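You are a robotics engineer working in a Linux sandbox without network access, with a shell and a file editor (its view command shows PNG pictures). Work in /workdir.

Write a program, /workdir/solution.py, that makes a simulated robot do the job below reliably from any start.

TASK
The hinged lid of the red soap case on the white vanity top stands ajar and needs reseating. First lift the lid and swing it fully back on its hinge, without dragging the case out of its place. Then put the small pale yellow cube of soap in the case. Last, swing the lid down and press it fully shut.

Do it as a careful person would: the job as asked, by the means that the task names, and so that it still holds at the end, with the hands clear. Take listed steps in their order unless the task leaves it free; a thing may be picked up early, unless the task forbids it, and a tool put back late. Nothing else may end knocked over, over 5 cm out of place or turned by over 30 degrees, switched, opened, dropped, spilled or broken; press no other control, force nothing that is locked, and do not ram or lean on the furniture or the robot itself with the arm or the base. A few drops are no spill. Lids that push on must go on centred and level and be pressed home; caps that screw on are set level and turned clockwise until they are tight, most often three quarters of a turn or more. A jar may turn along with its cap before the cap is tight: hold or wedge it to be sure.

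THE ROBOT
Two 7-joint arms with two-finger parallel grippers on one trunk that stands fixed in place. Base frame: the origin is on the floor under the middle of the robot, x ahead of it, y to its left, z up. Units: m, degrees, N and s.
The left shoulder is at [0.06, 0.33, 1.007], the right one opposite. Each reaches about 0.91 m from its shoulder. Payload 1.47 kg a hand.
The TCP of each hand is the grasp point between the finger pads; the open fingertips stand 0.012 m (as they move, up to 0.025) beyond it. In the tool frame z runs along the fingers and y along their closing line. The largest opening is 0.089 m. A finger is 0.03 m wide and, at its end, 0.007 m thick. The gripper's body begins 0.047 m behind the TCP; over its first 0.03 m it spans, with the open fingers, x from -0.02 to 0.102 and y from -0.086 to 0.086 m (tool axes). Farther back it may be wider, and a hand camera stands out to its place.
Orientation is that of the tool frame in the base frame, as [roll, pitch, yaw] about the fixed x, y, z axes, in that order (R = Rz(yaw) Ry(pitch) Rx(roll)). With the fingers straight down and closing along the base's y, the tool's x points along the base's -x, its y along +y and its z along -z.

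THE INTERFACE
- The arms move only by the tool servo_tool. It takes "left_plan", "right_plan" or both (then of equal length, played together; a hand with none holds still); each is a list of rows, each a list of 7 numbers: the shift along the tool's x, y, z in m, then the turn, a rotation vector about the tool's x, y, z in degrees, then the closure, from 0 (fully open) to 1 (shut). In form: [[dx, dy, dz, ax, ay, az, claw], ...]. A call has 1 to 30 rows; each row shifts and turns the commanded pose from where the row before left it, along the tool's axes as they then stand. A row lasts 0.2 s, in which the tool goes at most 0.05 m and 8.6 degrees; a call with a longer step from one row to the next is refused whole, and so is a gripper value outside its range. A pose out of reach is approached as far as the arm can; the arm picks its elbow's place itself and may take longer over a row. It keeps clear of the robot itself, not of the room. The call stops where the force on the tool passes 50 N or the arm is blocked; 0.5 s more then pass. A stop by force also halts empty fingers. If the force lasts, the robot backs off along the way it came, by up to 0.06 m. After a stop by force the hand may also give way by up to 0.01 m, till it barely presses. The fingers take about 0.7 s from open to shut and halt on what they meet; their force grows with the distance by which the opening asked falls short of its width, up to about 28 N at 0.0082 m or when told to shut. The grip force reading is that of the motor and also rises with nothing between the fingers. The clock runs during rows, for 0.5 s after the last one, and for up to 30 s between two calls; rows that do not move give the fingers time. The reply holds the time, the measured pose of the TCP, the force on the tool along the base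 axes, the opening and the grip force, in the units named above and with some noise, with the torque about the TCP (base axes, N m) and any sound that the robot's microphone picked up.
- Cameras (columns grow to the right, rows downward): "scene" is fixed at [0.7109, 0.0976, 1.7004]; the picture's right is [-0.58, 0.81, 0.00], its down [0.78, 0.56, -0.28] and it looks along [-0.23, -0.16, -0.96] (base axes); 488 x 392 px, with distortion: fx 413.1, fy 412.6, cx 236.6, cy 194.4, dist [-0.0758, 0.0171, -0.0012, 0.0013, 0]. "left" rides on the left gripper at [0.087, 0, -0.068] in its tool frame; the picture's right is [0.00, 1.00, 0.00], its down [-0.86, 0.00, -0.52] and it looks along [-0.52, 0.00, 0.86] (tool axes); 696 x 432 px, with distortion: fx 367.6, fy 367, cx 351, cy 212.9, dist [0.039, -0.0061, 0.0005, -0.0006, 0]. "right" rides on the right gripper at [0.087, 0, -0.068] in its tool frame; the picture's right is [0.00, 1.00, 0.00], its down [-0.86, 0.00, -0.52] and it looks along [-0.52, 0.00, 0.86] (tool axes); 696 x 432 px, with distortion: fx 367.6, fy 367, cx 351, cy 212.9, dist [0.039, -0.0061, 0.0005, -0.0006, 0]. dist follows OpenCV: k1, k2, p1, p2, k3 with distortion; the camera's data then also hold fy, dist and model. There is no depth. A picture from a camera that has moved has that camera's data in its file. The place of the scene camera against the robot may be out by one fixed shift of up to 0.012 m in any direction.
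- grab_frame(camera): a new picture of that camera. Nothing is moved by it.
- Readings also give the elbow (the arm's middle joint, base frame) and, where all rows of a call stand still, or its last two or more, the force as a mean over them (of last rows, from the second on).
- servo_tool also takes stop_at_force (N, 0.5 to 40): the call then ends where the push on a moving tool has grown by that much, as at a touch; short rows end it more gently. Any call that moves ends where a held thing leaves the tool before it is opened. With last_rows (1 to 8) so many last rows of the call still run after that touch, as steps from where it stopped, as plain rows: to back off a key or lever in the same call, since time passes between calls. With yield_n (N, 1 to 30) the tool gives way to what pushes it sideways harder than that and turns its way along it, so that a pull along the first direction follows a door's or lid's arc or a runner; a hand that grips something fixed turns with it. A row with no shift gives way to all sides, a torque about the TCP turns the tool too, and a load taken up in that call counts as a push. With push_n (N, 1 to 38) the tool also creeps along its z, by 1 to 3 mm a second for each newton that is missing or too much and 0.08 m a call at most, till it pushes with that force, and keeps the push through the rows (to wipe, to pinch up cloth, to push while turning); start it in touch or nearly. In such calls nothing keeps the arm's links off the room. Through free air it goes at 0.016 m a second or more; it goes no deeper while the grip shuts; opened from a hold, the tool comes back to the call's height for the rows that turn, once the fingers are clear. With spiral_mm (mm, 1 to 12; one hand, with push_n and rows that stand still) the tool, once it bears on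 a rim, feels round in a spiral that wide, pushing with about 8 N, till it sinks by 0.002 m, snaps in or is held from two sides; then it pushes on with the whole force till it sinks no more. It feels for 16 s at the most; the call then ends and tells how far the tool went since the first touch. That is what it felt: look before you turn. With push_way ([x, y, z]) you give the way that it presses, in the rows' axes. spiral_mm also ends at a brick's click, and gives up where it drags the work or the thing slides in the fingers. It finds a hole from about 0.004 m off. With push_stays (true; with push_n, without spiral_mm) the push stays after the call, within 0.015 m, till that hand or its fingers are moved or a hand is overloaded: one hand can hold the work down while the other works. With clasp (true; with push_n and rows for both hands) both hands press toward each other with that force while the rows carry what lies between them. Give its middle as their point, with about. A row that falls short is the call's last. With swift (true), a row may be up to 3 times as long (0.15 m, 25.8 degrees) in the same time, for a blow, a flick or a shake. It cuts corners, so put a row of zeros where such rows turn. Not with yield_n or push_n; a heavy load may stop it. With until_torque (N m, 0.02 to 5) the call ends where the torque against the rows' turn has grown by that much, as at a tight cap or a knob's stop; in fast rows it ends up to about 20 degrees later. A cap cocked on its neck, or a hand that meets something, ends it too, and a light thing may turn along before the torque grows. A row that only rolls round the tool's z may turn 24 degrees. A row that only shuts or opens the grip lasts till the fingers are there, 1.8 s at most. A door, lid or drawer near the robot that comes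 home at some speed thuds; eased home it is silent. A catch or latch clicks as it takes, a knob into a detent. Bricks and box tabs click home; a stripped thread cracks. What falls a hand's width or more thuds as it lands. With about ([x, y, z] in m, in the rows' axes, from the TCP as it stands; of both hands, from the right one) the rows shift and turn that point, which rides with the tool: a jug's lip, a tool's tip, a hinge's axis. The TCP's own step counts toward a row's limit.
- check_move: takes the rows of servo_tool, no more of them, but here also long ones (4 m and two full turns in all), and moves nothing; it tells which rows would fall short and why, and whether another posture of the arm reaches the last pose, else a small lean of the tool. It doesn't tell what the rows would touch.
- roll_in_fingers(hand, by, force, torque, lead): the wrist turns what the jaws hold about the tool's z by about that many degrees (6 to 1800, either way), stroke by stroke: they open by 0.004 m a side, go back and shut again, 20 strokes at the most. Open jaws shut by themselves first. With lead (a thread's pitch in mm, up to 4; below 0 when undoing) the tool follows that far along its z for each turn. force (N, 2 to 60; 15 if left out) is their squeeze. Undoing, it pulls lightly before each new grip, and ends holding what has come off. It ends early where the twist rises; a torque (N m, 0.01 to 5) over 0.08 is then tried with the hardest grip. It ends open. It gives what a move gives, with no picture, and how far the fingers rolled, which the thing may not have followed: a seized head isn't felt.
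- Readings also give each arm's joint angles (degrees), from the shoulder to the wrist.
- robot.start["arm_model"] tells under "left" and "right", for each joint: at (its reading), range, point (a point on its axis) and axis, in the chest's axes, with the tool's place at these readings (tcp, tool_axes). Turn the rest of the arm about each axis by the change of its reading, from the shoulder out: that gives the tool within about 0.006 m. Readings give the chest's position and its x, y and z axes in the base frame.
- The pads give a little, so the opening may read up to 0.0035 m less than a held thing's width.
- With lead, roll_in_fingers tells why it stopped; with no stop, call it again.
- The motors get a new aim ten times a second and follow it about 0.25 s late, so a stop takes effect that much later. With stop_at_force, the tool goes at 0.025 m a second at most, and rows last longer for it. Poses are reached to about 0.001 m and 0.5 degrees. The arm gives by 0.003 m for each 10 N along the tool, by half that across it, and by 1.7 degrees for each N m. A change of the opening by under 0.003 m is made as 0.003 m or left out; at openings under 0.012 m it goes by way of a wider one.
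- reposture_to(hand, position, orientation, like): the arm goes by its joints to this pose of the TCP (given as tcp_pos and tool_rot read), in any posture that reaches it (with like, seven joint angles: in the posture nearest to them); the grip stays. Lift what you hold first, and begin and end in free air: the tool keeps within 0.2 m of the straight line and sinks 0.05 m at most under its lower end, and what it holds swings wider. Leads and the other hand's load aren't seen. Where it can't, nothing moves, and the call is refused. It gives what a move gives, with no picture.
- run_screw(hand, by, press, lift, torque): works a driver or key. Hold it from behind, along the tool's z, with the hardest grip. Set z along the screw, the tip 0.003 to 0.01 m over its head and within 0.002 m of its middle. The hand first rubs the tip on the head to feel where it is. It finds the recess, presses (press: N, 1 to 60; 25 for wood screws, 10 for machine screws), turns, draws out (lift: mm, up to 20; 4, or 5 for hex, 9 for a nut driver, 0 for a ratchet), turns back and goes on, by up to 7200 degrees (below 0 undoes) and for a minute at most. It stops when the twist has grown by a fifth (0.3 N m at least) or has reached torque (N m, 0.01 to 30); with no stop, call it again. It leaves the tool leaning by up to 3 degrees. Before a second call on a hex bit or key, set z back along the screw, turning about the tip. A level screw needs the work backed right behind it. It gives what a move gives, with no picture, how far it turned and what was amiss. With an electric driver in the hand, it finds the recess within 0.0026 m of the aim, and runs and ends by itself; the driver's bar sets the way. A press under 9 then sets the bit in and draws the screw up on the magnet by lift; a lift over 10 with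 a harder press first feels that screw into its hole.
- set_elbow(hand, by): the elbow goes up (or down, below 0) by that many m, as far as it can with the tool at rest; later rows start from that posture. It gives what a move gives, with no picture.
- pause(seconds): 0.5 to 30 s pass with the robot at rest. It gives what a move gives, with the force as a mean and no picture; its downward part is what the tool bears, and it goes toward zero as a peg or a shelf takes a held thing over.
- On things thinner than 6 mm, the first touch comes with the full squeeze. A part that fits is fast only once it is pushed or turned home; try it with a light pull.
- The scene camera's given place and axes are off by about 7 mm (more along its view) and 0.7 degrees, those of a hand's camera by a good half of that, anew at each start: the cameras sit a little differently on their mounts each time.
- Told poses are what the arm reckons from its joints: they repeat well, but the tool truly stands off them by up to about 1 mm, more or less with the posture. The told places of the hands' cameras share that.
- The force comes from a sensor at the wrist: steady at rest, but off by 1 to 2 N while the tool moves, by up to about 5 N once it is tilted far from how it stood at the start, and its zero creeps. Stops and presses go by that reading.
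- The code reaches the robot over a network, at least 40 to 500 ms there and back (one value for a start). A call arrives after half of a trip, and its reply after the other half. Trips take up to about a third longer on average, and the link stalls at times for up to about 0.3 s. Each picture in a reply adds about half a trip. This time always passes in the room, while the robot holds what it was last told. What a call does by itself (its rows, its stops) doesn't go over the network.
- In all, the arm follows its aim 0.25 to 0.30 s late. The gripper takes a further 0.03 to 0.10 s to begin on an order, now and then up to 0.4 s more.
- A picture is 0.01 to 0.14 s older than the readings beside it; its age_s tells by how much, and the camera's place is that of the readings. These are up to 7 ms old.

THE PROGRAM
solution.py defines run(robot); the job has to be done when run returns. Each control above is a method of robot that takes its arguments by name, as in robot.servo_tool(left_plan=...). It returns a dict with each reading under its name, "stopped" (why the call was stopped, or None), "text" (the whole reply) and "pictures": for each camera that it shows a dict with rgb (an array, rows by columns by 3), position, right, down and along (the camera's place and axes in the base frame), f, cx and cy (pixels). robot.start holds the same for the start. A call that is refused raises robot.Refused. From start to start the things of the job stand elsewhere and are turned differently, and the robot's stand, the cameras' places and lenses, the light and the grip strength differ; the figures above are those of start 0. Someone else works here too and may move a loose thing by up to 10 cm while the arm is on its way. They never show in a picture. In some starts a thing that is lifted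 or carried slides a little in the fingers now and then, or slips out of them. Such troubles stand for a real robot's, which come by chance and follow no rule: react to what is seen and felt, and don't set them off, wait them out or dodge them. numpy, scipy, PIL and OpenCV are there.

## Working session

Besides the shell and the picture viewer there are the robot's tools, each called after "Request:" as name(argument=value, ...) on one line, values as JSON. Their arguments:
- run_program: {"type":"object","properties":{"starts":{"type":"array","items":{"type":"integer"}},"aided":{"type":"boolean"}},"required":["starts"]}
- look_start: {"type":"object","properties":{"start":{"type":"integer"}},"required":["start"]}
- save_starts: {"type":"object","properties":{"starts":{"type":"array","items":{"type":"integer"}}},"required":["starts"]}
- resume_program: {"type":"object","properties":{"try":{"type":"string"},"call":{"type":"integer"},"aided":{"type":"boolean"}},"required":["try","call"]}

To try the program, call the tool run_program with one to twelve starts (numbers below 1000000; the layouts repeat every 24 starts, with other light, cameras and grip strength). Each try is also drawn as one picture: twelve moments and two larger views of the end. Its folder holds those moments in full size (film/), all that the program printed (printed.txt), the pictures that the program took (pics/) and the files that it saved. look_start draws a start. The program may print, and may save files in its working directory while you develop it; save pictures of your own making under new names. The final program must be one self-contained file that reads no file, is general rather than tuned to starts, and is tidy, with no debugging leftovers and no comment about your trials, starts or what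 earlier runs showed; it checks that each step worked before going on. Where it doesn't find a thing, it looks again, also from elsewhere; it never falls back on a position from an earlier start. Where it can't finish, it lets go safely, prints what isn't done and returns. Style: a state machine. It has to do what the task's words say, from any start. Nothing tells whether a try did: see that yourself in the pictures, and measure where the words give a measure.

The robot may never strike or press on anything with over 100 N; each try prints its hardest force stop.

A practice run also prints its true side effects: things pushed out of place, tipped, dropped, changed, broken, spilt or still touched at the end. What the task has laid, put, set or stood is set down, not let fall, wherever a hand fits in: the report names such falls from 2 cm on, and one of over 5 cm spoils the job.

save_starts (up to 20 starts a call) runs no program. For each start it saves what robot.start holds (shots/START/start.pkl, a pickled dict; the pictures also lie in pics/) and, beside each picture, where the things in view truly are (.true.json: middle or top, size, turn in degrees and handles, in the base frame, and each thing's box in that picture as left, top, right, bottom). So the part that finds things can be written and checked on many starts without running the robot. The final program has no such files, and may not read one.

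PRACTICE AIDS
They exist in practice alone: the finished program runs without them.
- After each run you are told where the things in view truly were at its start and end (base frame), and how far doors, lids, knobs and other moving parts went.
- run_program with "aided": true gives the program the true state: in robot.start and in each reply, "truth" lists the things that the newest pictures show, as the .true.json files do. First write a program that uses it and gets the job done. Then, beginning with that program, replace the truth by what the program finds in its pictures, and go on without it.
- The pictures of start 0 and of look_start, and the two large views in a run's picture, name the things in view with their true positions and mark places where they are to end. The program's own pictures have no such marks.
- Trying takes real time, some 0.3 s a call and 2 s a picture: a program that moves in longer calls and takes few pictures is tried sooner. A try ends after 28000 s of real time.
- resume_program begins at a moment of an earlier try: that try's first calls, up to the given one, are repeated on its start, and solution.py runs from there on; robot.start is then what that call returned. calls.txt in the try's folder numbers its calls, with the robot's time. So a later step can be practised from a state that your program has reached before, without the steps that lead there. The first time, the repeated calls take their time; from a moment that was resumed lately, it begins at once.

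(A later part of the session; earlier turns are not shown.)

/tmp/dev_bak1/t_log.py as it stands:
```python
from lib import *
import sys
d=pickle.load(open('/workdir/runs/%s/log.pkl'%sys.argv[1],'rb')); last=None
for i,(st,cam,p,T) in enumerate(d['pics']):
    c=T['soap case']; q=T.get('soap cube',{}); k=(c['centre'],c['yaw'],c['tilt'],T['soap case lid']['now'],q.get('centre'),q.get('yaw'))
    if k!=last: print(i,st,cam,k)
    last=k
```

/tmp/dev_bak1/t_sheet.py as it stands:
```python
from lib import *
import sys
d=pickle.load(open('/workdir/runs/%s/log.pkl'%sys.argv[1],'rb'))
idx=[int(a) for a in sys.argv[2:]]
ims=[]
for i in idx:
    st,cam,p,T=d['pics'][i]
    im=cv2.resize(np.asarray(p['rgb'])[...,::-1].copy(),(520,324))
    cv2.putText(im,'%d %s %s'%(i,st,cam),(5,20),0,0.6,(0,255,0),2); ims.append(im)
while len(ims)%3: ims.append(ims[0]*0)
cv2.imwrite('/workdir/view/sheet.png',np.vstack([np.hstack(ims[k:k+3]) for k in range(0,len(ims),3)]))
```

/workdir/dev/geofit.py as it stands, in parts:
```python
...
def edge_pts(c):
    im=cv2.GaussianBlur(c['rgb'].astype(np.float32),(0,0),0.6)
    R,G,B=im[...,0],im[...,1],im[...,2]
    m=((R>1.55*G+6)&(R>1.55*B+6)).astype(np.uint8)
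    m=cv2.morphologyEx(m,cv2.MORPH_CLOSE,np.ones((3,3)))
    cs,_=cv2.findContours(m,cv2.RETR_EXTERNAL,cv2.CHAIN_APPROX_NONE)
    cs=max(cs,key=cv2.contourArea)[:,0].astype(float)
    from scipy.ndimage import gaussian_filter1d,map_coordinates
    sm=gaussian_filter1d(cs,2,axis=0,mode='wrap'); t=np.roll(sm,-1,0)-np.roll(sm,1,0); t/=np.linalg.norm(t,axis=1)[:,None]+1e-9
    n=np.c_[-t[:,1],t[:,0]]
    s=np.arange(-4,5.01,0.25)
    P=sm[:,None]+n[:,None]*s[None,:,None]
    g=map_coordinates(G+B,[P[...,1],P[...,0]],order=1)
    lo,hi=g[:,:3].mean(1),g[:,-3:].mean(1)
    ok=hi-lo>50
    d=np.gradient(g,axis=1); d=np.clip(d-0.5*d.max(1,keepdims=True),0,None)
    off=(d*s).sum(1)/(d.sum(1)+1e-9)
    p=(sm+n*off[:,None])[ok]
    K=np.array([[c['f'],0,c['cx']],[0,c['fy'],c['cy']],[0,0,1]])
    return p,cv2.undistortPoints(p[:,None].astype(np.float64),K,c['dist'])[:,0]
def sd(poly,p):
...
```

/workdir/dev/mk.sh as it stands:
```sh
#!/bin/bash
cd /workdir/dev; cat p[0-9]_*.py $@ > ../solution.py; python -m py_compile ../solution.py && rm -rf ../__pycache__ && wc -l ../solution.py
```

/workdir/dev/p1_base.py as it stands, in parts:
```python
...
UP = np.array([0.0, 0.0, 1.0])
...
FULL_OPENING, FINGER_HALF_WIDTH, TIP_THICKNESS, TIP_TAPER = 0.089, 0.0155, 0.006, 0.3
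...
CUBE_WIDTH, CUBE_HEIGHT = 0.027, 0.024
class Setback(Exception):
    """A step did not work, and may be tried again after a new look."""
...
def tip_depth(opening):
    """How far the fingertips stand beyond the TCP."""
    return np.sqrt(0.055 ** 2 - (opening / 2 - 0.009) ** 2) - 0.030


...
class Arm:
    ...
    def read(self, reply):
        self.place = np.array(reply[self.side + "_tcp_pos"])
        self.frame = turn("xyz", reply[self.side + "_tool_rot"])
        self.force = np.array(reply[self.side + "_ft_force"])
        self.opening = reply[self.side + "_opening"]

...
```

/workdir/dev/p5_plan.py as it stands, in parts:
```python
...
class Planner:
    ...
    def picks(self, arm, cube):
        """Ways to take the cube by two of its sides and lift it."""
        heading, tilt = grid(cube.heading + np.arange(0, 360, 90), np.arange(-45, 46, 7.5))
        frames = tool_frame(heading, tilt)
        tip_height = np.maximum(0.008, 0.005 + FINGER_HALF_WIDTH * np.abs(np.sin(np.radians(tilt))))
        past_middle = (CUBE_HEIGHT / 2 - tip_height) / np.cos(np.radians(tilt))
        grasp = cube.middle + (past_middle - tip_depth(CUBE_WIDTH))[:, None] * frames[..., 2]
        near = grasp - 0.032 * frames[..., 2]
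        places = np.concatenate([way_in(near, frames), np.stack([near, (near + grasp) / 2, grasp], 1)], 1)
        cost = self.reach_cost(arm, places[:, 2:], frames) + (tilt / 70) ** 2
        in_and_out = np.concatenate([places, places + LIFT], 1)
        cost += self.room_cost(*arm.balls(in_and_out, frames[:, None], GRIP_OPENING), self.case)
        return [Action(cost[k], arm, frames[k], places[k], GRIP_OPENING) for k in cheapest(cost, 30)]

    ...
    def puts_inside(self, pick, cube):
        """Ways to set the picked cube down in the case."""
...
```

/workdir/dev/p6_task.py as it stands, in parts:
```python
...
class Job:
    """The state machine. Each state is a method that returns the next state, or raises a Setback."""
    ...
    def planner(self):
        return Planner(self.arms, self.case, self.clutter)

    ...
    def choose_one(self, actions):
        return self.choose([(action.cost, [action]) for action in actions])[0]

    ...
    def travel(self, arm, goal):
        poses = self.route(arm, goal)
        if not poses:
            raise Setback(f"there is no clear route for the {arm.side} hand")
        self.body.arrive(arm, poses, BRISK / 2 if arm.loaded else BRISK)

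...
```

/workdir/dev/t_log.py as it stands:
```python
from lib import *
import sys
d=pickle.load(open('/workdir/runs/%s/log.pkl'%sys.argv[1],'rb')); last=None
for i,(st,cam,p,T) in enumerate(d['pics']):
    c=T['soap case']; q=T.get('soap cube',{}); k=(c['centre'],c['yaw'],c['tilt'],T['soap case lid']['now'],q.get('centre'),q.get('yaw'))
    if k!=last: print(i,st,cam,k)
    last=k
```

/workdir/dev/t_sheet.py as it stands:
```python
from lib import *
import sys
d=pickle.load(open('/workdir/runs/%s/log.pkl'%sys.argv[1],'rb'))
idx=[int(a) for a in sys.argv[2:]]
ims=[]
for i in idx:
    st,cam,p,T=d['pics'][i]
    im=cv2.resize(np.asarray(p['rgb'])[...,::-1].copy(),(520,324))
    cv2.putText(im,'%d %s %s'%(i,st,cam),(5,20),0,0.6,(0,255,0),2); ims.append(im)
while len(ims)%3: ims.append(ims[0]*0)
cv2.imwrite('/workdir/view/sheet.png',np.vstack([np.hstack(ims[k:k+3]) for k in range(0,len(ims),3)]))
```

Request:
run_program(starts=[7,11,12,13,18,20,21,22,23], aided=true)

```text
start 7: the program ran to its end; ended at 421 s after 208 calls; force stops 0; side effects: none; picture: runs/018_start7/film.png
truly, at the start (base frame, m): soap case lid middle [0.543, 0.103, 0.875], turned to 29.8 degrees (shut 0.0, open 130.0); soap cube middle [0.588, 0.195, 0.832], turned -158.0 degrees; soap case middle [0.543, 0.096, 0.836], turned 0.0 degrees; drinking glass middle [0.569, 0.39, 0.868], turned -90.0 degrees; hair roller middle [0.689, 0.35, 0.851], turned -90.0 degrees; hair roller middle [0.689, 0.41, 0.851], turned -90.0 degrees; hair dryer middle [0.749, -0.171, 0.852], turned -90.0 degrees
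truly, at the end (base frame, m): soap case lid middle [0.544, 0.096, 0.858], turned to -0.0 degrees (shut 0.0, open 130.0); soap case middle [0.544, 0.096, 0.836], turned 0.0 degrees; brush head middle [0.678, 0.57, 1.032], turned to -0.0 degrees (shut 0.0, open 360.0); drinking glass middle [0.569, 0.39, 0.868], turned -90.0 degrees
truly, parts that move: soap case lid turns from 0 (shut) to 130 (open) degrees: 29.8 at the start, -0 to 130 on the way, -0 at the end; brush head turns from 0 (shut) to 360 (open) degrees: -0 at the start, -0 to -0 on the way, -0 at the end; roller heater switch turns from -9 (shut) to 9 (open) degrees: -9 at the start, -9 to -9 on the way, -9 at the end; vaporiser switch turns from -9 (shut) to 9 (open) degrees: -9 at the start, -9 to -9 on the way, -9 at the end; charger contact lid turns from 0 (shut) to 100 (open) degrees: 100 at the start, 100 to 100 on the way, 100 at the end; hair dryer switch turns from -9 (shut) to 9 (open) degrees: -9 at the start, -9 to -9 on the way, -9 at the end; vanity top right drawer slides from 0 (shut) to 362 (open) mm: 0 at the start, 0 to 0 on the way, 0 at the end; toothbrush button slides from 0 (shut) to 3 (open) mm: -0 at the start, -0 to -0 on the way, -0 at the end
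#35 t69 ([-0.6, -1.0, 0.4, 0.3, 1.0], 29.8) OPEN_LID
  plan ['r 0.21 t57 h30 c120', 'l* 0.00 t10 h90 c0']
   #45 r 8.5  F [-2.0, -2.3, 8.3] z 0.8679 
   stop at 2.7 after 1 calls [-1.6, -2.0, 0.6, 0.5, -99.0]
#80 t168 ([-0.3, -0.7, 0.6, 0.4, -0.7], 130.0) FIND_SOAP
  plan ['l 0.30 t30 h-68 c-68', 'l 0.24 t30 h97 c97']
  plan ['l 0.24 t30 h97 c97']
#133 t271 ([-0.4, -0.7, 0.7, 0.5, -0.9], 130.0) LOWER_LID
  plan ['r 0.07 t25 h30 c120', 'l 0.00 t25 h-90 c-90']
   #143 r 9.3  F [-1.6, -2.2, 9.3] z 0.874 
#178 t367 ([-0.3, -0.2, 0.9, 0.5, 0.1], 35.4) PRESS_LID
  plan ['l 0.00 t0 h180 c0']
   #187 l 9.9  F [-2.4, 1.6, 10.7] z 0.888 heard: click
#208 t420 ([-0.1, -0.8, 0.9, 0.2, 0.1], -0.0) DONE
Done: the lid was swung back, the soap is in the case and the lid is shut.
end t420 calls 208 pics 52 cpu 54

start 11: the program ran to its end; ended at 391 s after 209 calls; force stops 0; side effects: none; picture: runs/018_start11/film.png
truly, at the start (base frame, m): soap case lid middle [0.643, 0.156, 0.875], turned to 29.8 degrees (shut 0.0, open 130.0); soap cube middle [0.67, 0.068, 0.832], turned 81.0 degrees; soap case middle [0.642, 0.163, 0.836], turned -176.0 degrees; drinking glass middle [0.619, 0.39, 0.868], turned -90.0 degrees; brush head middle [0.728, 0.57, 1.032], turned to -0.0 degrees (shut 0.0, open 360.0); hair roller middle [0.739, 0.35, 0.851], turned -90.0 degrees; hair dryer middle [0.799, -0.171, 0.852], turned -90.0 degrees; hair roller middle [0.739, 0.41, 0.851], turned -90.0 degrees; hair dryer switch middle [0.794, -0.212, 0.872], turned to -9.0 degrees (shut -9.0, open 9.0); tissue wad middle [0.608, 0.623, 0.834], turned -89.0 degrees; electric toothbrush middle [0.739, 0.57, 0.93], turned -90.0 degrees
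truly, at the end (base frame, m): soap case lid middle [0.642, 0.163, 0.858], turned to -0.0 degrees (shut 0.0, open 130.0); soap case middle [0.642, 0.163, 0.836], turned -175.0 degrees; drinking glass middle [0.619, 0.39, 0.868], turned -90.0 degrees; brush head middle [0.728, 0.57, 1.032], turned to -0.0 degrees (shut 0.0, open 360.0)
truly, parts that move: soap case lid turns from 0 (shut) to 130 (open) degrees: 29.8 at the start, -0 to 130 on the way, -0 at the end; brush head turns from 0 (shut) to 360 (open) degrees: -0 at the start, -0 to -0 on the way, -0 at the end; hair dryer switch turns from -9 (shut) to 9 (open) degrees: -9 at the start, -9 to -9 on the way, -9 at the end; roller heater switch turns from -9 (shut) to 9 (open) degrees: -9 at the start, -9 to -9 on the way, -9 at the end; vaporiser switch turns from -9 (shut) to 9 (open) degrees: -9 at the start, -9 to -9 on the way, -9 at the end; toothbrush button slides from 0 (shut) to 3 (open) mm: -0 at the start, -0 to -0 on the way, -0 at the end; charger contact lid turns from 0 (shut) to 100 (open) degrees: 100 at the start, 100 to 100 on the way, 100 at the end; vanity top right drawer slides from 0 (shut) to 362 (open) mm: 0 at the start, 0 to 0 on the way, 0 at the end
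   chk left  row 13: joint 7 at its end (1 is at the 
   chk left  row 12: the arm would meet the robot's b
   chk left  row 18: joint 7 at its end (1 is at the 
   chk left  row 8: the arm would meet the robot's bo
#36 t59 ([0.7, 0.2, -0.3, 0.0, -0.8], 29.8) OPEN_LID
  plan ['r 0.81 t66 h-1 c91', 'l 0.00 t20 h-86 c-86']
   #46 r 10.0  F [0.0, 0.2, 9.6] z 0.8636 
   stop at 0.0 after 1 calls [-0.4, -0.7, 0.3, 0.0, -99.6]
#81 t160 ([0.5, -0.2, 0.3, 0.1, 0.2], 130.0) FIND_SOAP
  plan ['r 0.18 t30 h82 c-98', 'r 0.74 t30 h97 c-83']
  plan ['r 0.74 t30 h97 c-83']
   track 0.39 2.0
#133 t249 ([0.8, -0.1, 0.3, 0.2, 0.4], 130.0) LOWER_LID
  plan ['l 0.07 t25 h-30 c60', 'r 0.00 t35 h95 c-85']
   #143 l 10.1  F [-2.7, 0.9, 10.1] z 0.8743 
   track 0.77 5.1
   track 0.85 7.0
#178 t340 ([-0.2, -0.2, 0.2, -0.0, -0.1], 36.1) PRESS_LID
  plan ['l 0.03 t0 h0 c0']
   #187 l 9.8  F [-2.9, 1.4, 9.7] z 0.8879 heard: click
#208 t390 ([-0.3, -0.0, 0.2, 0.2, 0.2], -0.0) DONE
Done: the lid was swung back, the soap is in the case and the lid is shut.
end t390 calls 208 pics 52 cpu 47

start 12: the program ran to its end; ended at 458 s after 209 calls; force stops 0; side effects: none; picture: runs/018_start12/film.png
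truly, at the start (base frame, m): soap case lid middle [0.542, 0.154, 0.875], turned to 29.8 degrees (shut 0.0, open 130.0); soap cube middle [0.786, -0.006, 0.832], turned 47.0 degrees; soap case middle [0.543, 0.147, 0.836], turned 12.0 degrees; drinking glass middle [0.569, 0.29, 0.868], turned -90.0 degrees; hair roller middle [0.689, 0.25, 0.851], turned -90.0 degrees; hair roller middle [0.689, 0.31, 0.851], turned -90.0 degrees; tissue wad middle [0.558, 0.523, 0.834], turned -89.0 degrees
truly, at the end (base frame, m): soap case lid middle [0.541, 0.145, 0.858], turned to -0.0 degrees (shut 0.0, open 130.0); soap case middle [0.541, 0.146, 0.836], turned 12.0 degrees; brush head middle [0.678, 0.47, 1.032], turned to -0.0 degrees (shut 0.0, open 360.0); drinking glass middle [0.569, 0.29, 0.868], turned -90.0 degrees; toothbrush button middle [0.674, 0.47, 0.91], slid to -0.0 (shut 0.0, open 0.003)
truly, parts that move: soap case lid turns from 0 (shut) to 130 (open) degrees: 29.8 at the start, -0 to 130 on the way, -0 at the end; brush head turns from 0 (shut) to 360 (open) degrees: -0 at the start, -0 to -0 on the way, -0 at the end; toothbrush button slides from 0 (shut) to 3 (open) mm: -0 at the start, -0 to -0 on the way, -0 at the end; roller heater switch turns from -9 (shut) to 9 (open) degrees: -9 at the start, -9 to -9 on the way, -9 at the end; vaporiser switch turns from -9 (shut) to 9 (open) degrees: -9 at the start, -9 to -9 on the way, -9 at the end; charger contact lid turns from 0 (shut) to 100 (open) degrees: 100 at the start, 100 to 100 on the way, 100 at the end; vanity top right drawer slides from 0 (shut) to 362 (open) mm: 0 at the start, 0 to 0 on the way, 0 at the end; vanity top middle drawer slides from 0 (shut) to 362 (open) mm: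 0 at the start, 0 to 0 on the way, 0 at the end
#35 t74 ([-0.2, -0.4, 0.1, 0.1, 0.1], 29.8) OPEN_LID
  plan ['r 0.49 t66 h31 c119', 'l 0.00 t10 h102 c-78']
   #45 r 9.6  F [-1.6, -1.7, 9.6] z 0.8637 
   stop at 2.3 after 1 calls [-1.4, -1.4, 0.8, -0.7, -99.7]
#80 t180 ([0.4, 0.4, 0.7, 0.1, -0.6], 130.0) FIND_SOAP
  plan ['l 0.47 t45 h-45 c-45', 'l 0.75 t30 h105 c105']
  plan ['l 0.75 t30 h105 c105']
#133 t290 ([0.3, 0.3, 0.6, 0.1, -0.5], 130.0) LOWER_LID
  plan ['r 0.08 t37 h90 c-0', 'l 0.02 t16 h-6 c102']
   #143 r 10.9  F [-1.5, -0.9, 10.6] z 0.8727 
#178 t395 ([0.1, -0.1, 0.5, -0.3, 0.4], 38.1) PRESS_LID
  plan ['l 0.02 t0 h-75 c15']
   #187 l 10.4  F [-2.5, 0.8, 9.8] z 0.8901 
   #188 l 17.4  F [-2.1, 0.5, 16.0] z 0.8878 heard: click
#209 t457 ([0.0, -0.1, 0.5, -0.8, -1.1], -0.0) DONE
Done: the lid was swung back, the soap is in the case and the lid is shut.
end t457 calls 209 pics 52 cpu 52

start 13: the program ran to its end; ended at 400 s after 207 calls; force stops 0; side effects: none; picture: runs/018_start13/film.png
truly, at the start (base frame, m): soap case lid middle [0.626, 0.089, 0.875], turned to 29.8 degrees (shut 0.0, open 130.0); soap cube middle [0.777, 0.071, 0.832], turned -9.0 degrees; soap case middle [0.633, 0.087, 0.836], turned 72.0 degrees; drinking glass middle [0.569, 0.34, 0.868], turned -90.0 degrees; hair roller middle [0.689, 0.3, 0.851], turned -90.0 degrees; hair roller middle [0.689, 0.36, 0.851], turned -90.0 degrees; hair dryer middle [0.749, -0.22, 0.852], turned -90.0 degrees
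truly, at the end (base frame, m): soap case lid middle [0.632, 0.087, 0.858], turned to -0.0 degrees (shut 0.0, open 130.0); soap case middle [0.632, 0.087, 0.836], turned 72.0 degrees; brush head middle [0.678, 0.52, 1.032], turned to -0.0 degrees (shut 0.0, open 360.0); drinking glass middle [0.569, 0.34, 0.868], turned -90.0 degrees; toothbrush button middle [0.674, 0.52, 0.91], slid to -0.0 (shut 0.0, open 0.003)
truly, parts that move: soap case lid turns from 0 (shut) to 130 (open) degrees: 29.8 at the start, -0 to 130 on the way, -0 at the end; brush head turns from 0 (shut) to 360 (open) degrees: -0 at the start, -0 to -0 on the way, -0 at the end; toothbrush button slides from 0 (shut) to 3 (open) mm: -0 at the start, -0 to -0 on the way, -0 at the end; roller heater switch turns from -9 (shut) to 9 (open) degrees: -9 at the start, -9 to -9 on the way, -9 at the end; vaporiser switch turns from -9 (shut) to 9 (open) degrees: -9 at the start, -9 to -9 on the way, -9 at the end; charger contact lid turns from 0 (shut) to 100 (open) degrees: 100 at the start, 100 to 100 on the way, 100 at the end; hair dryer switch turns from -9 (shut) to 9 (open) degrees: -9 at the start, -9 to -9 on the way, -9 at the end; vanity top right drawer slides from 0 (shut) to 362 (open) mm: 0 at the start, 0 to 0 on the way, 0 at the end
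#35 t69 ([-0.1, -1.3, 1.1, 0.3, 1.2], 29.8) OPEN_LID
  plan ['r 0.28 t40 h99 c-6', 'l* 0.18 t0 h162 c72']
   #45 r 9.8  F [-0.2, -1.1, 9.3] z 0.8704 
   stop at 2.7 after 1 calls [-1.0, -2.3, 1.3, -0.8, -98.7]
#80 t166 ([0.6, -1.1, 1.3, 0.4, -0.1], 130.0) FIND_SOAP
  plan ['l 0.76 t23 h-11 c-11', 'l 0.57 t8 h-11 c-11']
  plan ['l 0.57 t8 h-11 c-11']
#131 t253 ([0.6, -1.2, 1.4, 0.5, 0.0], 130.0) LOWER_LID
  plan ['r 0.08 t37 h90 c-0', 'l 0.00 t25 h-17 c-17']
   #141 r 9.6  F [-1.7, -1.1, 9.1] z 0.8732 
#176 t340 ([0.2, -1.2, 1.4, -0.2, -0.3], 38.8) PRESS_LID
  plan ['l 0.02 t0 h165 c-105']
   #185 l 10.2  F [-2.8, 0.9, 10.0] z 0.8896 
   #186 l 17.2  F [-4.6, 2.3, 18.0] z 0.8874 heard: click
#207 t399 ([-0.3, -1.0, 1.4, -0.1, 0.1], -0.0) DONE
Done: the lid was swung back, the soap is in the case and the lid is shut.
end t399 calls 207 pics 52 cpu 43

start 18: the program ran to its end; ended at 382 s after 207 calls; force stops 0; side effects: none; picture: runs/018_start18/film.png
truly, at the start (base frame, m): soap case lid middle [0.73, -0.011, 0.875], turned to 29.8 degrees (shut 0.0, open 130.0); soap cube middle [0.572, -0.226, 0.832], turned 101.0 degrees; soap case middle [0.729, -0.004, 0.836], turned -171.0 degrees; drinking glass middle [0.569, 0.34, 0.868], turned -90.0 degrees; hair roller middle [0.689, 0.3, 0.851], turned -90.0 degrees; hair roller middle [0.689, 0.36, 0.851], turned -90.0 degrees; mosquito mat middle [0.749, 0.17, 0.822], turned -90.0 degrees; mosquito mat middle [0.749, 0.12, 0.822], turned -75.0 degrees; hair dryer middle [0.749, -0.221, 0.852], turned -90.0 degrees; roller heater switch middle [0.794, 0.265, 0.845], turned to -9.0 degrees (shut -9.0, open 9.0)
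truly, at the end (base frame, m): soap case lid middle [0.726, -0.006, 0.858], turned to -0.0 degrees (shut 0.0, open 130.0); soap case middle [0.726, -0.007, 0.836], turned -170.0 degrees; brush head middle [0.678, 0.52, 1.032], turned to -0.0 degrees (shut 0.0, open 360.0); drinking glass middle [0.569, 0.34, 0.868], turned -90.0 degrees; toothbrush button middle [0.674, 0.52, 0.91], slid to -0.0 (shut 0.0, open 0.003)
truly, parts that move: soap case lid turns from 0 (shut) to 130 (open) degrees: 29.8 at the start, 0 to 130 on the way, -0 at the end; roller heater switch turns from -9 (shut) to 9 (open) degrees: -9 at the start, -9 to -9 on the way, -9 at the end; toothbrush button slides from 0 (shut) to 3 (open) mm: -0 at the start, -0 to -0 on the way, -0 at the end; brush head turns from 0 (shut) to 360 (open) degrees: -0 at the start, -0 to -0 on the way, -0 at the end; charger contact lid turns from 0 (shut) to 100 (open) degrees: 100 at the start, 100 to 100 on the way, 100 at the end; vaporiser switch turns from -9 (shut) to 9 (open) degrees: -9 at the start, -9 to -9 on the way, -9 at the end; hair dryer switch turns from -9 (shut) to 9 (open) degrees: -9 at the start, -9 to -9 on the way, -9 at the end; vanity top right drawer slides from 0 (shut) to 362 (open) mm: 0 at the start, 0 to 0 on the way, 0 at the end
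#35 t65 ([-0.3, -0.3, 1.0, 0.6, 0.2], 29.8) OPEN_LID
  plan ['l 0.27 t65 h-30 c-120', 'r* 0.32 t30 h10 c10']
   #45 l 11.1  F [-1.0, 3.8, 11.6] z 0.8662 
   stop at 3.5 after 1 calls [-1.6, 0.6, 1.9, 0.3, -100.1]
#80 t158 ([0.0, -0.3, 1.7, 0.4, -0.5], 130.0) FIND_SOAP
  plan ['l 0.18 t30 h-80 c-80', 'l 0.25 t30 h-80 c-80']
  plan ['l 0.25 t30 h-80 c-80']
#131 t242 ([0.2, -0.3, 1.6, 0.2, -0.7], 130.0) LOWER_LID
  plan ['l 0.14 t48 h-60 c30', 'r* 0.07 t45 h54 c-9']
   #141 l 10.6  F [-0.3, 1.5, 10.4] z 0.8708 
#176 t325 ([0.0, -1.2, 1.4, -0.1, -0.7], 37.6) PRESS_LID
  plan ['r 0.14 t20 h30 c120']
   #185 r 10.4  F [-1.2, -0.8, 10.1] z 0.8894 
   #186 r 17.4  F [-1.8, -0.3, 16.6] z 0.8866 heard: click
#207 t381 ([0.0, 0.2, 1.4, -0.1, -1.9], -0.0) DONE
Done: the lid was swung back, the soap is in the case and the lid is shut.
end t381 calls 207 pics 52 cpu 48

start 20: the program ran to its end; ended at 403 s after 207 calls; force stops 0; side effects: none; picture: runs/018_start20/film.png
truly, at the start (base frame, m): soap case lid middle [0.55, 0.085, 0.875], turned to 29.8 degrees (shut 0.0, open 130.0); soap cube middle [0.538, 0.174, 0.832], turned 146.0 degrees; soap case middle [0.546, 0.08, 0.836], turned -38.0 degrees; drinking glass middle [0.569, 0.34, 0.868], turned -90.0 degrees; hair roller middle [0.689, 0.3, 0.851], turned -90.0 degrees; hair roller middle [0.689, 0.36, 0.851], turned -90.0 degrees; tissue wad middle [0.558, 0.573, 0.834], turned -89.0 degrees
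truly, at the end (base frame, m): soap case lid middle [0.546, 0.082, 0.858], turned to -0.0 degrees (shut 0.0, open 130.0); soap case middle [0.546, 0.083, 0.836], turned -39.0 degrees; brush head middle [0.678, 0.52, 1.032], turned to -0.0 degrees (shut 0.0, open 360.0); drinking glass middle [0.569, 0.34, 0.868], turned -90.0 degrees; toothbrush button middle [0.674, 0.52, 0.91], slid to -0.0 (shut 0.0, open 0.003)
truly, parts that move: soap case lid turns from 0 (shut) to 130 (open) degrees: 29.8 at the start, -0 to 130 on the way, -0 at the end; brush head turns from 0 (shut) to 360 (open) degrees: -0 at the start, -0 to -0 on the way, -0 at the end; toothbrush button slides from 0 (shut) to 3 (open) mm: -0 at the start, -0 to -0 on the way, -0 at the end; roller heater switch turns from -9 (shut) to 9 (open) degrees: -9 at the start, -9 to -9 on the way, -9 at the end; vaporiser switch turns from -9 (shut) to 9 (open) degrees: -9 at the start, -9 to -9 on the way, -9 at the end; charger contact lid turns from 0 (shut) to 100 (open) degrees: 100 at the start, 100 to 100 on the way, 100 at the end; hair dryer switch turns from -9 (shut) to 9 (open) degrees: -9 at the start, -9 to -9 on the way, -9 at the end; vanity top right drawer slides from 0 (shut) to 362 (open) mm: 0 at the start, 0 to 0 on the way, 0 at the end
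#35 t66 ([-1.2, 1.0, 3.3, 0.2, 0.7], 29.8) OPEN_LID
  plan ['r 0.25 t57 h15 c105', 'l* 0.00 t10 h52 c-38']
   #45 r 12.0  F [-4.8, -1.5, 12.0] z 0.8694 
   stop at 3.5 after 1 calls [-2.0, -0.2, 2.3, 0.3, -99.0]
#80 t161 ([-1.2, 0.8, 2.3, -0.0, 0.2], 130.0) FIND_SOAP
  plan ['l 1.45 t38 h-34 c-34', 'l 0.48 t38 h56 c56']
  plan ['l 0.48 t38 h56 c56']
#131 t248 ([-1.1, 0.8, 2.4, 0.0, 0.3], 130.0) LOWER_LID
  plan ['r 0.07 t25 h105 c15', 'l 0.00 t25 h-128 c-128']
   #141 r 9.8  F [-2.4, -0.3, 9.5] z 0.8749 
   track 0.74 4.7
#176 t344 ([-0.7, 1.0, 2.4, 0.4, 0.2], 37.1) PRESS_LID
  plan ['l 0.03 t10 h-15 c-105']
   #185 l 9.7  F [-1.4, 0.8, 8.7] z 0.8888 
   #186 l 16.7  F [-4.7, 1.6, 16.6] z 0.8875 heard: click
#207 t402 ([-1.4, 0.5, 2.3, -0.1, -0.4], -0.0) DONE
Done: the lid was swung back, the soap is in the case and the lid is shut.
end t402 calls 207 pics 52 cpu 54

start 21: the program ran to its end; ended at 420 s after 207 calls; force stops 0; side effects: none; picture: runs/018_start21/film.png
truly, at the start (base frame, m): soap case lid middle [0.691, -0.115, 0.875], turned to 29.8 degrees (shut 0.0, open 130.0); soap cube middle [0.735, -0.016, 0.832], turned -63.0 degrees; soap case middle [0.686, -0.11, 0.836], turned -135.0 degrees; drinking glass middle [0.569, 0.29, 0.868], turned -90.0 degrees
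truly, at the end (base frame, m): soap case lid middle [0.685, -0.109, 0.858], turned to -0.0 degrees (shut 0.0, open 130.0); soap case middle [0.686, -0.109, 0.836], turned -134.0 degrees; brush head middle [0.678, 0.47, 1.032], turned to -0.0 degrees (shut 0.0, open 360.0); drinking glass middle [0.569, 0.29, 0.868], turned -90.0 degrees; toothbrush button middle [0.674, 0.47, 0.91], slid to -0.0 (shut 0.0, open 0.003)
truly, parts that move: soap case lid turns from 0 (shut) to 130 (open) degrees: 29.8 at the start, -0 to 130 on the way, -0 at the end; toothbrush button slides from 0 (shut) to 3 (open) mm: -0 at the start, -0 to -0 on the way, -0 at the end; brush head turns from 0 (shut) to 360 (open) degrees: -0 at the start, -0 to -0 on the way, -0 at the end; charger contact lid turns from 0 (shut) to 100 (open) degrees: 100 at the start, 100 to 100 on the way, 100 at the end; vaporiser switch turns from -9 (shut) to 9 (open) degrees: -9 at the start, -9 to -9 on the way, -9 at the end; roller heater switch turns from -9 (shut) to 9 (open) degrees: -9 at the start, -9 to -9 on the way, -9 at the end; hair dryer switch turns from -9 (shut) to 9 (open) degrees: -9 at the start, -9 to -9 on the way, -9 at the end; vanity top right drawer slides from 0 (shut) to 362 (open) mm: 0 at the start, 0 to 0 on the way, 0 at the end
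#35 t70 ([0.3, -1.0, 0.4, -0.4, -0.3], 29.8) OPEN_LID
  plan ['l 0.27 t65 h-15 c-105', 'r* 0.04 t25 h-7 c50']
   #45 l 9.0  F [-1.9, 0.1, 8.3] z 0.8658 
   stop at 2.5 after 1 calls [-2.7, -0.9, 0.3, -0.4, -100.0]
#80 t171 ([0.4, -0.3, 0.3, -0.1, -0.2], 129.7) FIND_SOAP
  plan ['r 0.10 t23 h27 c27', 'r 0.00 t23 h-48 c-48']
  plan ['r 0.00 t23 h-48 c-48']
#131 t264 ([0.3, -0.2, 0.2, 0.0, 0.1], 129.7) LOWER_LID
  plan ['l 0.14 t48 h-30 c60', 'r 0.02 t16 h27 c-45']
   #141 l 9.1  F [-2.3, 0.7, 8.8] z 0.8718 
   track 0.56 6.5
   track 0.88 6.6
#177 t362 ([-0.2, -0.7, 0.3, -0.5, -0.8], 39.1) PRESS_LID
  plan ['r 0.03 t10 h30 c30']
   #186 r 10.5  F [-3.6, -0.9, 10.5] z 0.8897 heard: click
#207 t419 ([-0.5, -0.5, 0.2, -0.1, -0.8], -0.0) DONE
Done: the lid was swung back, the soap is in the case and the lid is shut.
end t419 calls 207 pics 52 cpu 48

start 22: the program ran to its end; ended at 510 s after 263 calls; force stops 0; side effects: none; picture: runs/018_start22/film.png
truly, at the start (base frame, m): soap case lid middle [0.617, -0.058, 0.875], turned to 29.8 degrees (shut 0.0, open 130.0); soap cube middle [0.657, 0.151, 0.832], turned -20.0 degrees; soap case middle [0.623, -0.061, 0.836], turned 66.0 degrees; drinking glass middle [0.569, 0.29, 0.868], turned -90.0 degrees; hair roller middle [0.689, 0.25, 0.851], turned -90.0 degrees
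truly, at the end (base frame, m): soap case lid middle [0.62, -0.059, 0.858], turned to -0.0 degrees (shut 0.0, open 130.0); soap case middle [0.62, -0.059, 0.836], turned 66.0 degrees; brush head middle [0.678, 0.47, 1.032], turned to -0.0 degrees (shut 0.0, open 360.0); drinking glass middle [0.569, 0.29, 0.868], turned -90.0 degrees; toothbrush button middle [0.674, 0.47, 0.91], slid to -0.0 (shut 0.0, open 0.003)
truly, parts that move: soap case lid turns from 0 (shut) to 130 (open) degrees: 29.8 at the start, -0 to 130 on the way, -0 at the end; toothbrush button slides from 0 (shut) to 3 (open) mm: -0 at the start, -0 to -0 on the way, -0 at the end; brush head turns from 0 (shut) to 360 (open) degrees: -0 at the start, -0 to -0 on the way, -0 at the end; vaporiser switch turns from -9 (shut) to 9 (open) degrees: -9 at the start, -9 to -9 on the way, -9 at the end; charger contact lid turns from 0 (shut) to 100 (open) degrees: 100 at the start, 100 to 100 on the way, 100 at the end; roller heater switch turns from -9 (shut) to 9 (open) degrees: -9 at the start, -9 to -9 on the way, -9 at the end; hair dryer switch turns from -9 (shut) to 9 (open) degrees: -9 at the start, -9 to -9 on the way, -9 at the end; vanity top right drawer slides from 0 (shut) to 362 (open) mm: 0 at the start, 0 to 0 on the way, 0 at the end
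#35 t68 ([0.2, -1.0, 1.0, -0.1, 0.8], 29.8) OPEN_LID
  plan ['r 0.53 t29 h92 c156', 'l* 0.44 t30 h-114 c66']
   #46 r 10.4  F [-1.0, -1.8, 10.2] z 0.8722 
   stop at 1.5 after 1 calls [-0.8, -2.0, 0.8, -1.0, -99.6]
#81 t168 ([0.5, -1.0, 0.9, 0.3, 0.4], 130.0) FIND_SOAP
  plan ['l 0.05 t15 h70 c70', 'l 0.03 t15 h-20 c-20']
Setback in taking the soap: the cube is no longer where it was
#137 t268 ([0.5, -1.5, 1.3, 0.3, 0.6], 130.0) FIND_SOAP
  plan ['l 1.53 t30 h69 c69', 'l 0.56 t15 h-21 c-21']
  plan ['l 0.56 t15 h-21 c-21']
   #166 l 0 4.0 F [-0.2, -0.7, 0.8] z 0.8753 stopped in row 2 (left hand): FORCE
#188 t363 ([0.3, -0.9, 0.9, 0.3, -0.1], 130.0) LOWER_LID
  plan ['r 0.08 t37 h90 c-0', 'l 0.00 t35 h-24 c-24']
   #198 r 10.5  F [-1.5, -1.6, 10.5] z 0.873 
#233 t451 ([0.7, -0.4, 0.8, -0.0, 0.8], 36.5) PRESS_LID
  plan ['r 0.03 t10 h-45 c135']
   #242 r 9.3  F [-1.1, -1.3, 9.0] z 0.8902 heard: click
#263 t509 ([0.5, -0.8, 0.8, -0.2, -0.3], -0.0) DONE
Done: the lid was swung back, the soap is in the case and the lid is shut.
end t509 calls 263 pics 66 cpu 58

start 23: the program ran to its end; ended at 444 s after 207 calls; force stops 0; side effects: none; picture: runs/018_start23/film.png
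truly, at the start (base frame, m): soap case lid middle [0.617, 0.123, 0.875], turned to 29.8 degrees (shut 0.0, open 130.0); soap cube middle [0.55, 0.24, 0.832], turned -130.0 degrees; soap case middle [0.624, 0.122, 0.836], turned 80.0 degrees; hair dryer middle [0.749, -0.17, 0.852], turned -90.0 degrees; hair dryer switch middle [0.744, -0.212, 0.872], turned to -9.0 degrees (shut -9.0, open 9.0); drinking glass middle [0.569, 0.39, 0.868], turned -90.0 degrees; mosquito mat middle [0.749, 0.17, 0.822], turned -75.0 degrees
truly, at the end (base frame, m): soap case lid middle [0.62, 0.121, 0.858], turned to -0.0 degrees (shut 0.0, open 130.0); soap case middle [0.62, 0.121, 0.836], turned 81.0 degrees; brush head middle [0.678, 0.57, 1.032], turned to -0.0 degrees (shut 0.0, open 360.0); drinking glass middle [0.569, 0.39, 0.868], turned -90.0 degrees
truly, parts that move: soap case lid turns from 0 (shut) to 130 (open) degrees: 29.8 at the start, -0 to 130 on the way, -0 at the end; hair dryer switch turns from -9 (shut) to 9 (open) degrees: -9 at the start, -9 to -9 on the way, -9 at the end; brush head turns from 0 (shut) to 360 (open) degrees: -0 at the start, -0 to -0 on the way, -0 at the end; roller heater switch turns from -9 (shut) to 9 (open) degrees: -9 at the start, -9 to -9 on the way, -9 at the end; vaporiser switch turns from -9 (shut) to 9 (open) degrees: -9 at the start, -9 to -9 on the way, -9 at the end; charger contact lid turns from 0 (shut) to 100 (open) degrees: 100 at the start, 100 to 100 on the way, 100 at the end; toothbrush button slides from 0 (shut) to 3 (open) mm: -0 at the start, -0 to -0 on the way, -0 at the end; vanity top right drawer slides from 0 (shut) to 362 (open) mm: 0 at the start, 0 to 0 on the way, 0 at the end
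#35 t75 ([-0.2, 1.1, -1.5, -0.1, 1.3], 29.8) OPEN_LID
  plan ['r 0.35 t40 h99 c-6', 'l* 0.15 t18 h-133 c83']
   #45 r 10.0  F [-0.1, -1.1, 9.5] z 0.8701 
   stop at 0.4 after 1 calls [-0.2, 0.1, -1.4, -1.1, -99.0]
#80 t181 ([0.5, 1.8, -1.4, 0.3, 0.6], 130.0) FIND_SOAP
  plan ['l 0.00 t0 h50 c50', 'l 0.00 t0 h-10 c-10']
  plan ['l 0.00 t0 h-10 c-10']
#131 t282 ([0.6, 1.6, -1.3, 0.2, 0.8], 130.0) LOWER_LID
  plan ['r 0.10 t37 h90 c-0', 'l 0.00 t25 h-10 c-10']
   #141 r 9.7  F [-1.6, -1.8, 9.5] z 0.8727 
#177 t381 ([-0.3, 1.5, -1.3, -0.3, 1.1], 37.5) PRESS_LID
  plan ['l 0.03 t10 h-15 c-105']
   #186 l 9.8  F [-2.3, 1.0, 10.1] z 0.8881 heard: click
#207 t443 ([-0.6, 1.5, -1.3, -0.2, -0.7], -0.0) DONE
Done: the lid was swung back, the soap is in the case and the lid is shut.
end t443 calls 207 pics 52 cpu 44
```

```bash
cd /workdir/dev; for s in 11 21 22; do python t_log.py 018_start$s; echo; done; sed -n 158,170p ../runs/018_start22/calls.txt; ls ../runs/018_start22 ../runs/018_start22/film
```

```text
0 None left ([0.642, 0.163, 0.836], -176.0, 0, 29.8, [0.67, 0.068, 0.832], 81.0)
12 OPEN_LID left ([0.643, 0.164, 0.836], -176.0, 0, 29.7, [0.67, 0.068, 0.832], 81.0)
15 OPEN_LID left ([0.642, 0.163, 0.836], -175.0, 0, 130.0, [0.67, 0.068, 0.832], 81.0)
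25 FIND_SOAP left ([0.642, 0.163, 0.836], -175.0, 0, 130.0, [0.631, 0.167, 0.884], 96.0)
28 FIND_SOAP left ([0.642, 0.163, 0.836], -175.0, 0, 130.0, [0.631, 0.166, 0.836], 96.0)
36 LOWER_LID left ([0.645, 0.163, 0.836], -175.0, 0, 130.0, [0.634, 0.166, 0.836], 96.0)
39 LOWER_LID left ([0.64, 0.164, 0.836], -175.0, 0, 36.1, [0.629, 0.167, 0.836], 97.0)
47 PRESS_LID left ([0.642, 0.163, 0.836], -175.0, 0, -0.0, [0.629, 0.167, 0.836], 97.0)

0 None left ([0.686, -0.11, 0.836], -135.0, 0, 29.8, [0.735, -0.016, 0.832], -63.0)
12 OPEN_LID left ([0.688, -0.111, 0.836], -135.0, 0, 29.8, [0.735, -0.016, 0.832], -63.0)
13 OPEN_LID right ([0.688, -0.111, 0.836], -135.0, 0, 29.7, [0.735, -0.016, 0.832], -63.0)
15 OPEN_LID left ([0.685, -0.11, 0.836], -135.0, 0, 129.7, [0.735, -0.016, 0.832], -63.0)
25 FIND_SOAP left ([0.685, -0.11, 0.836], -135.0, 0, 129.7, [0.689, -0.113, 0.883], -138.0)
28 FIND_SOAP left ([0.685, -0.11, 0.836], -135.0, 0, 129.7, [0.689, -0.113, 0.836], -138.0)
36 LOWER_LID left ([0.688, -0.111, 0.836], -135.0, 0, 129.4, [0.692, -0.114, 0.836], -138.0)
39 LOWER_LID left ([0.685, -0.109, 0.836], -134.0, 0, 39.1, [0.688, -0.112, 0.836], -138.0)
47 PRESS_LID left ([0.686, -0.109, 0.836], -134.0, 0, -0.0, [0.689, -0.112, 0.836], -138.0)

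0 None left ([0.623, -0.061, 0.836], 66.0, 0, 29.8, [0.657, 0.151, 0.832], -20.0)
12 OPEN_LID left ([0.624, -0.06, 0.836], 66.0, 0, 29.7, [0.657, 0.151, 0.832], -20.0)
15 OPEN_LID left ([0.621, -0.06, 0.836], 66.0, 0, 130.0, [0.657, 0.151, 0.832], -20.0)
24 FIND_SOAP left ([0.621, -0.06, 0.836], 66.0, 0, 130.0, [0.623, 0.237, 0.832], -18.0)
39 FIND_SOAP left ([0.621, -0.06, 0.836], 66.0, 0, 130.0, [0.624, -0.062, 0.877], -110.0)
42 FIND_SOAP left ([0.621, -0.06, 0.836], 66.0, 0, 130.0, [0.625, -0.062, 0.836], -111.0)
50 LOWER_LID left ([0.623, -0.059, 0.836], 66.0, 0, 130.0, [0.626, -0.061, 0.836], -111.0)
53 LOWER_LID left ([0.619, -0.06, 0.836], 66.0, 0, 36.5, [0.623, -0.061, 0.836], -111.0)
61 PRESS_LID left ([0.62, -0.059, 0.836], 66.0, 0, -0.0, [0.623, -0.061, 0.836], -111.0)

158 313.2 s servo_tool
159 313.8 s check_move
160 314.3 s check_move
161 320.4 s servo_tool
162 320.5 s grab_frame
163 320.7 s grab_frame
164 320.9 s grab_frame
165 322.9 s servo_tool
166 324.7 s servo_tool
167 326.2 s servo_tool
168 327.7 s servo_tool
169 329.0 s servo_tool
170 330.9 s servo_tool
../runs/018_start22:
calls.txt
film
film.png
log.pkl
pics
printed.txt
solution.py

../runs/018_start22/film:
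00_0s.png
01_27s.png
02_60s.png
03_89s.png
04_114s.png
05_168s.png
06_198s.png
07_261s.png
08_321s.png
09_379s.png
10_490s.png
11_510s.png
```

```bash
cd /workdir/dev; python t_sheet.py 018_start22 37 38 39 41 42 43
```

```text
(no output)
```

View /workdir/view/sheet.png

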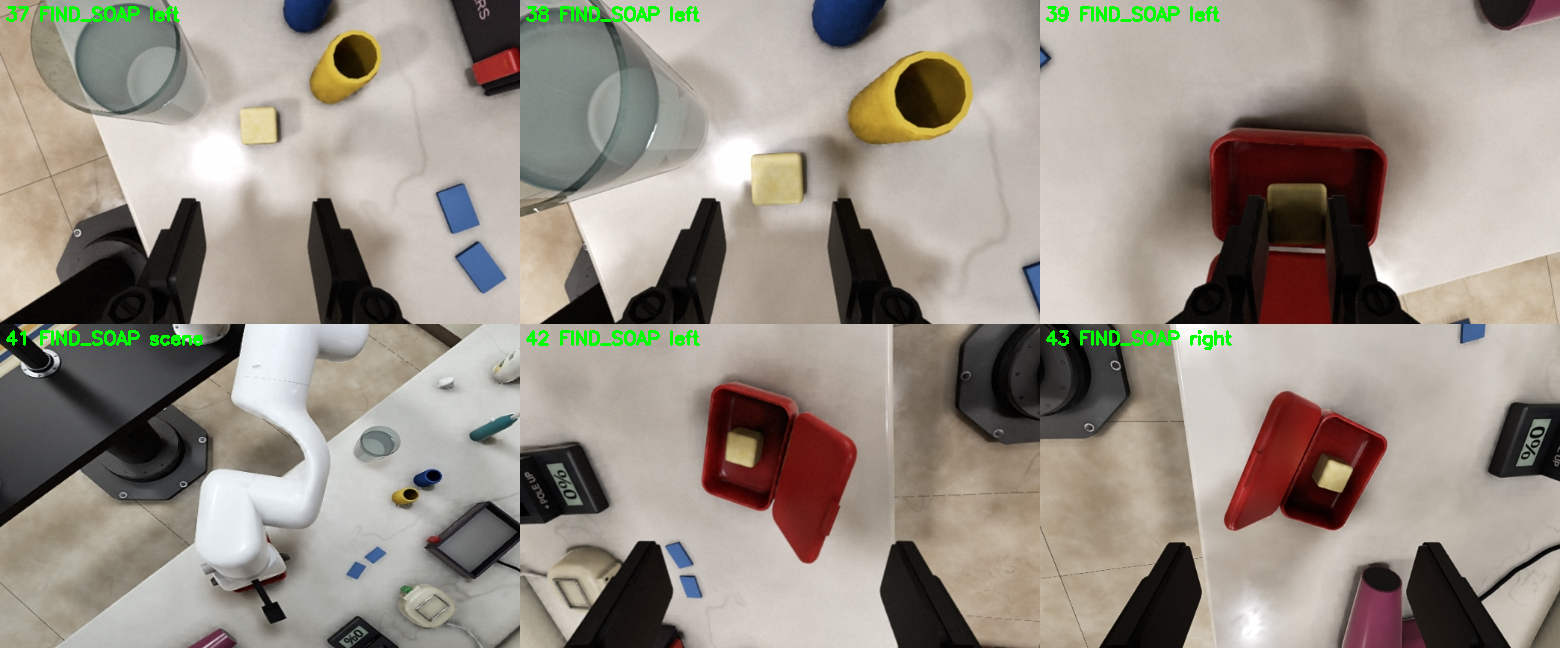

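```bash
cd /workdir/dev; python - <<'E'
s=open('p5_plan.py').read()
a=s[s.index("        tip_height = np.maximum(0.008"):s.index("        near = grasp - 0.032")]
b='''        tips = cube.foot + np.outer(0.005 + FINGER_HALF_WIDTH * np.abs(frames[:, 2, 0]), UP)
        grasp = tips + frames[..., 2] * (np.array([0.012, 0.012, 0.0]) - tip_depth(CUBE_WIDTH))
'''
s=s.replace(a,b).replace("near = grasp - 0.032 *","near = grasp - 0.035 *")
open('p5_plan.py','w').write(s)
E
python t_aside.py | sed 's/np.float64//g' | cut -c1-60
cat > dbg3.py <<'E'
_lwh=Job.lid_would_hinder
_once={}
def _lw(s,cube):
    r=_lwh(s,cube); print('  hinder',r,np.round(cube.pose,3))
    if MODE==0 and not _once.get('a') or MODE==1 and s.opened and not _once.get('a'): _once['a']=1; return True
    return r
Job.lid_would_hinder=_lw
_ps=Job.pick_soap
def _pick(s):
    if MODE==1 and not _once.get('b'): _once['b']=1; raise Setback('forced')
    return _ps(s)
Job.pick_soap=_pick
_pu=Job.put_soap
def _put(s):
    if MODE==2 and not _once.get('b'):
        _once['b']=1; put = s.choose_one(s.planner.puts_inside(s.pick, s.cube)); s.travel(put.arm, (put.places[0], put.frame)); raise Setback('forced')
    return _pu(s)
Job.put_soap=_put
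_run=run
def run(robot):
    global MODE
    x=[t for t in robot.start['truth'] if t['name']=='soap case'][0]['centre'][0]
    MODE={0.546:0,0.642:1,0.609:2}[round(x,3)]
    _run(robot)
E
./mk.sh dbg.py dbg3.py
```

```text
0 ((0.18), (0.1), 'r', 30, [105.0, 156.0]) ((0.05), (0.34), 
1 ((1.07), (0.0), 'l', 8, [-56.0, -124.0]) ((0.08), (0.5), '
2 ((0.27), (0.07), 'l', 23, [-105.0, 194.0]) ((0.18), (0.35)
3 ((0.01), (0.0), 'l', 0, [5.0, 88.0]) ((0.0), (0.35), 'r', 
4 ((0.09), (0.03), 'r', 15, [83.0, 130.0]) ((0.09), (0.43), 
5 ((0.0), (0.24), 'l', 0, [151.0, 303.0]) ((0.0), (0.34), 'l
6 ((0.18), (0.22), 'l', 30, [35.0, 464.0]) ((0.05), (0.34), 
7 ((0.42), (0.17), 'l', 30, [-43.0, -112.0]) ((0.0), (0.36),
8 ((0.01), (0.0), 'l', 8, [-5.0, 172.0]) ((0.01), (0.36), 'r
9 ((0.18), (0.16), 'l', 30, [169.0, 244.0]) ((0.01), (0.35),
10 ((0.59), (0.84), 'l', 38, [86.0, 367.0]) ((0.19), (0.33),
11 ((0.18), (0.64), 'r', 30, [-38.0, 101.0]) ((0.01), (0.38)
12 ((1.21), (0.26), 'l', 45, [-246.0, 141.0]) ((1.18), (0.32
13 ((0.82), (0.56), 'l', 30, [-141.0, 14.0]) ((0.94), (0.44)
14 ((1.19), (0.62), 'l', 30, [-75.0, -117.0]) ((1.09), (0.42
19 ((0.01), (0.0), 'l', 8, [145.0, 325.0]) ((0.0), (0.33), '
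20 None ((0.17), (0.48), 'l', 8, [90.0, 70.0])
21 ((0.12), (0.01), 'r', 23, [-48.0, -89.0]) ((0.18), (0.34)
22 ((0.06), (0.03), 'l', 15, [-36.0, -209.0]) ((0.01), (0.31
23 ((0.01), (0.0), 'l', 0, [74.0, -117.0]) ((0.01), (0.38), 
1425 ../solution.py
```

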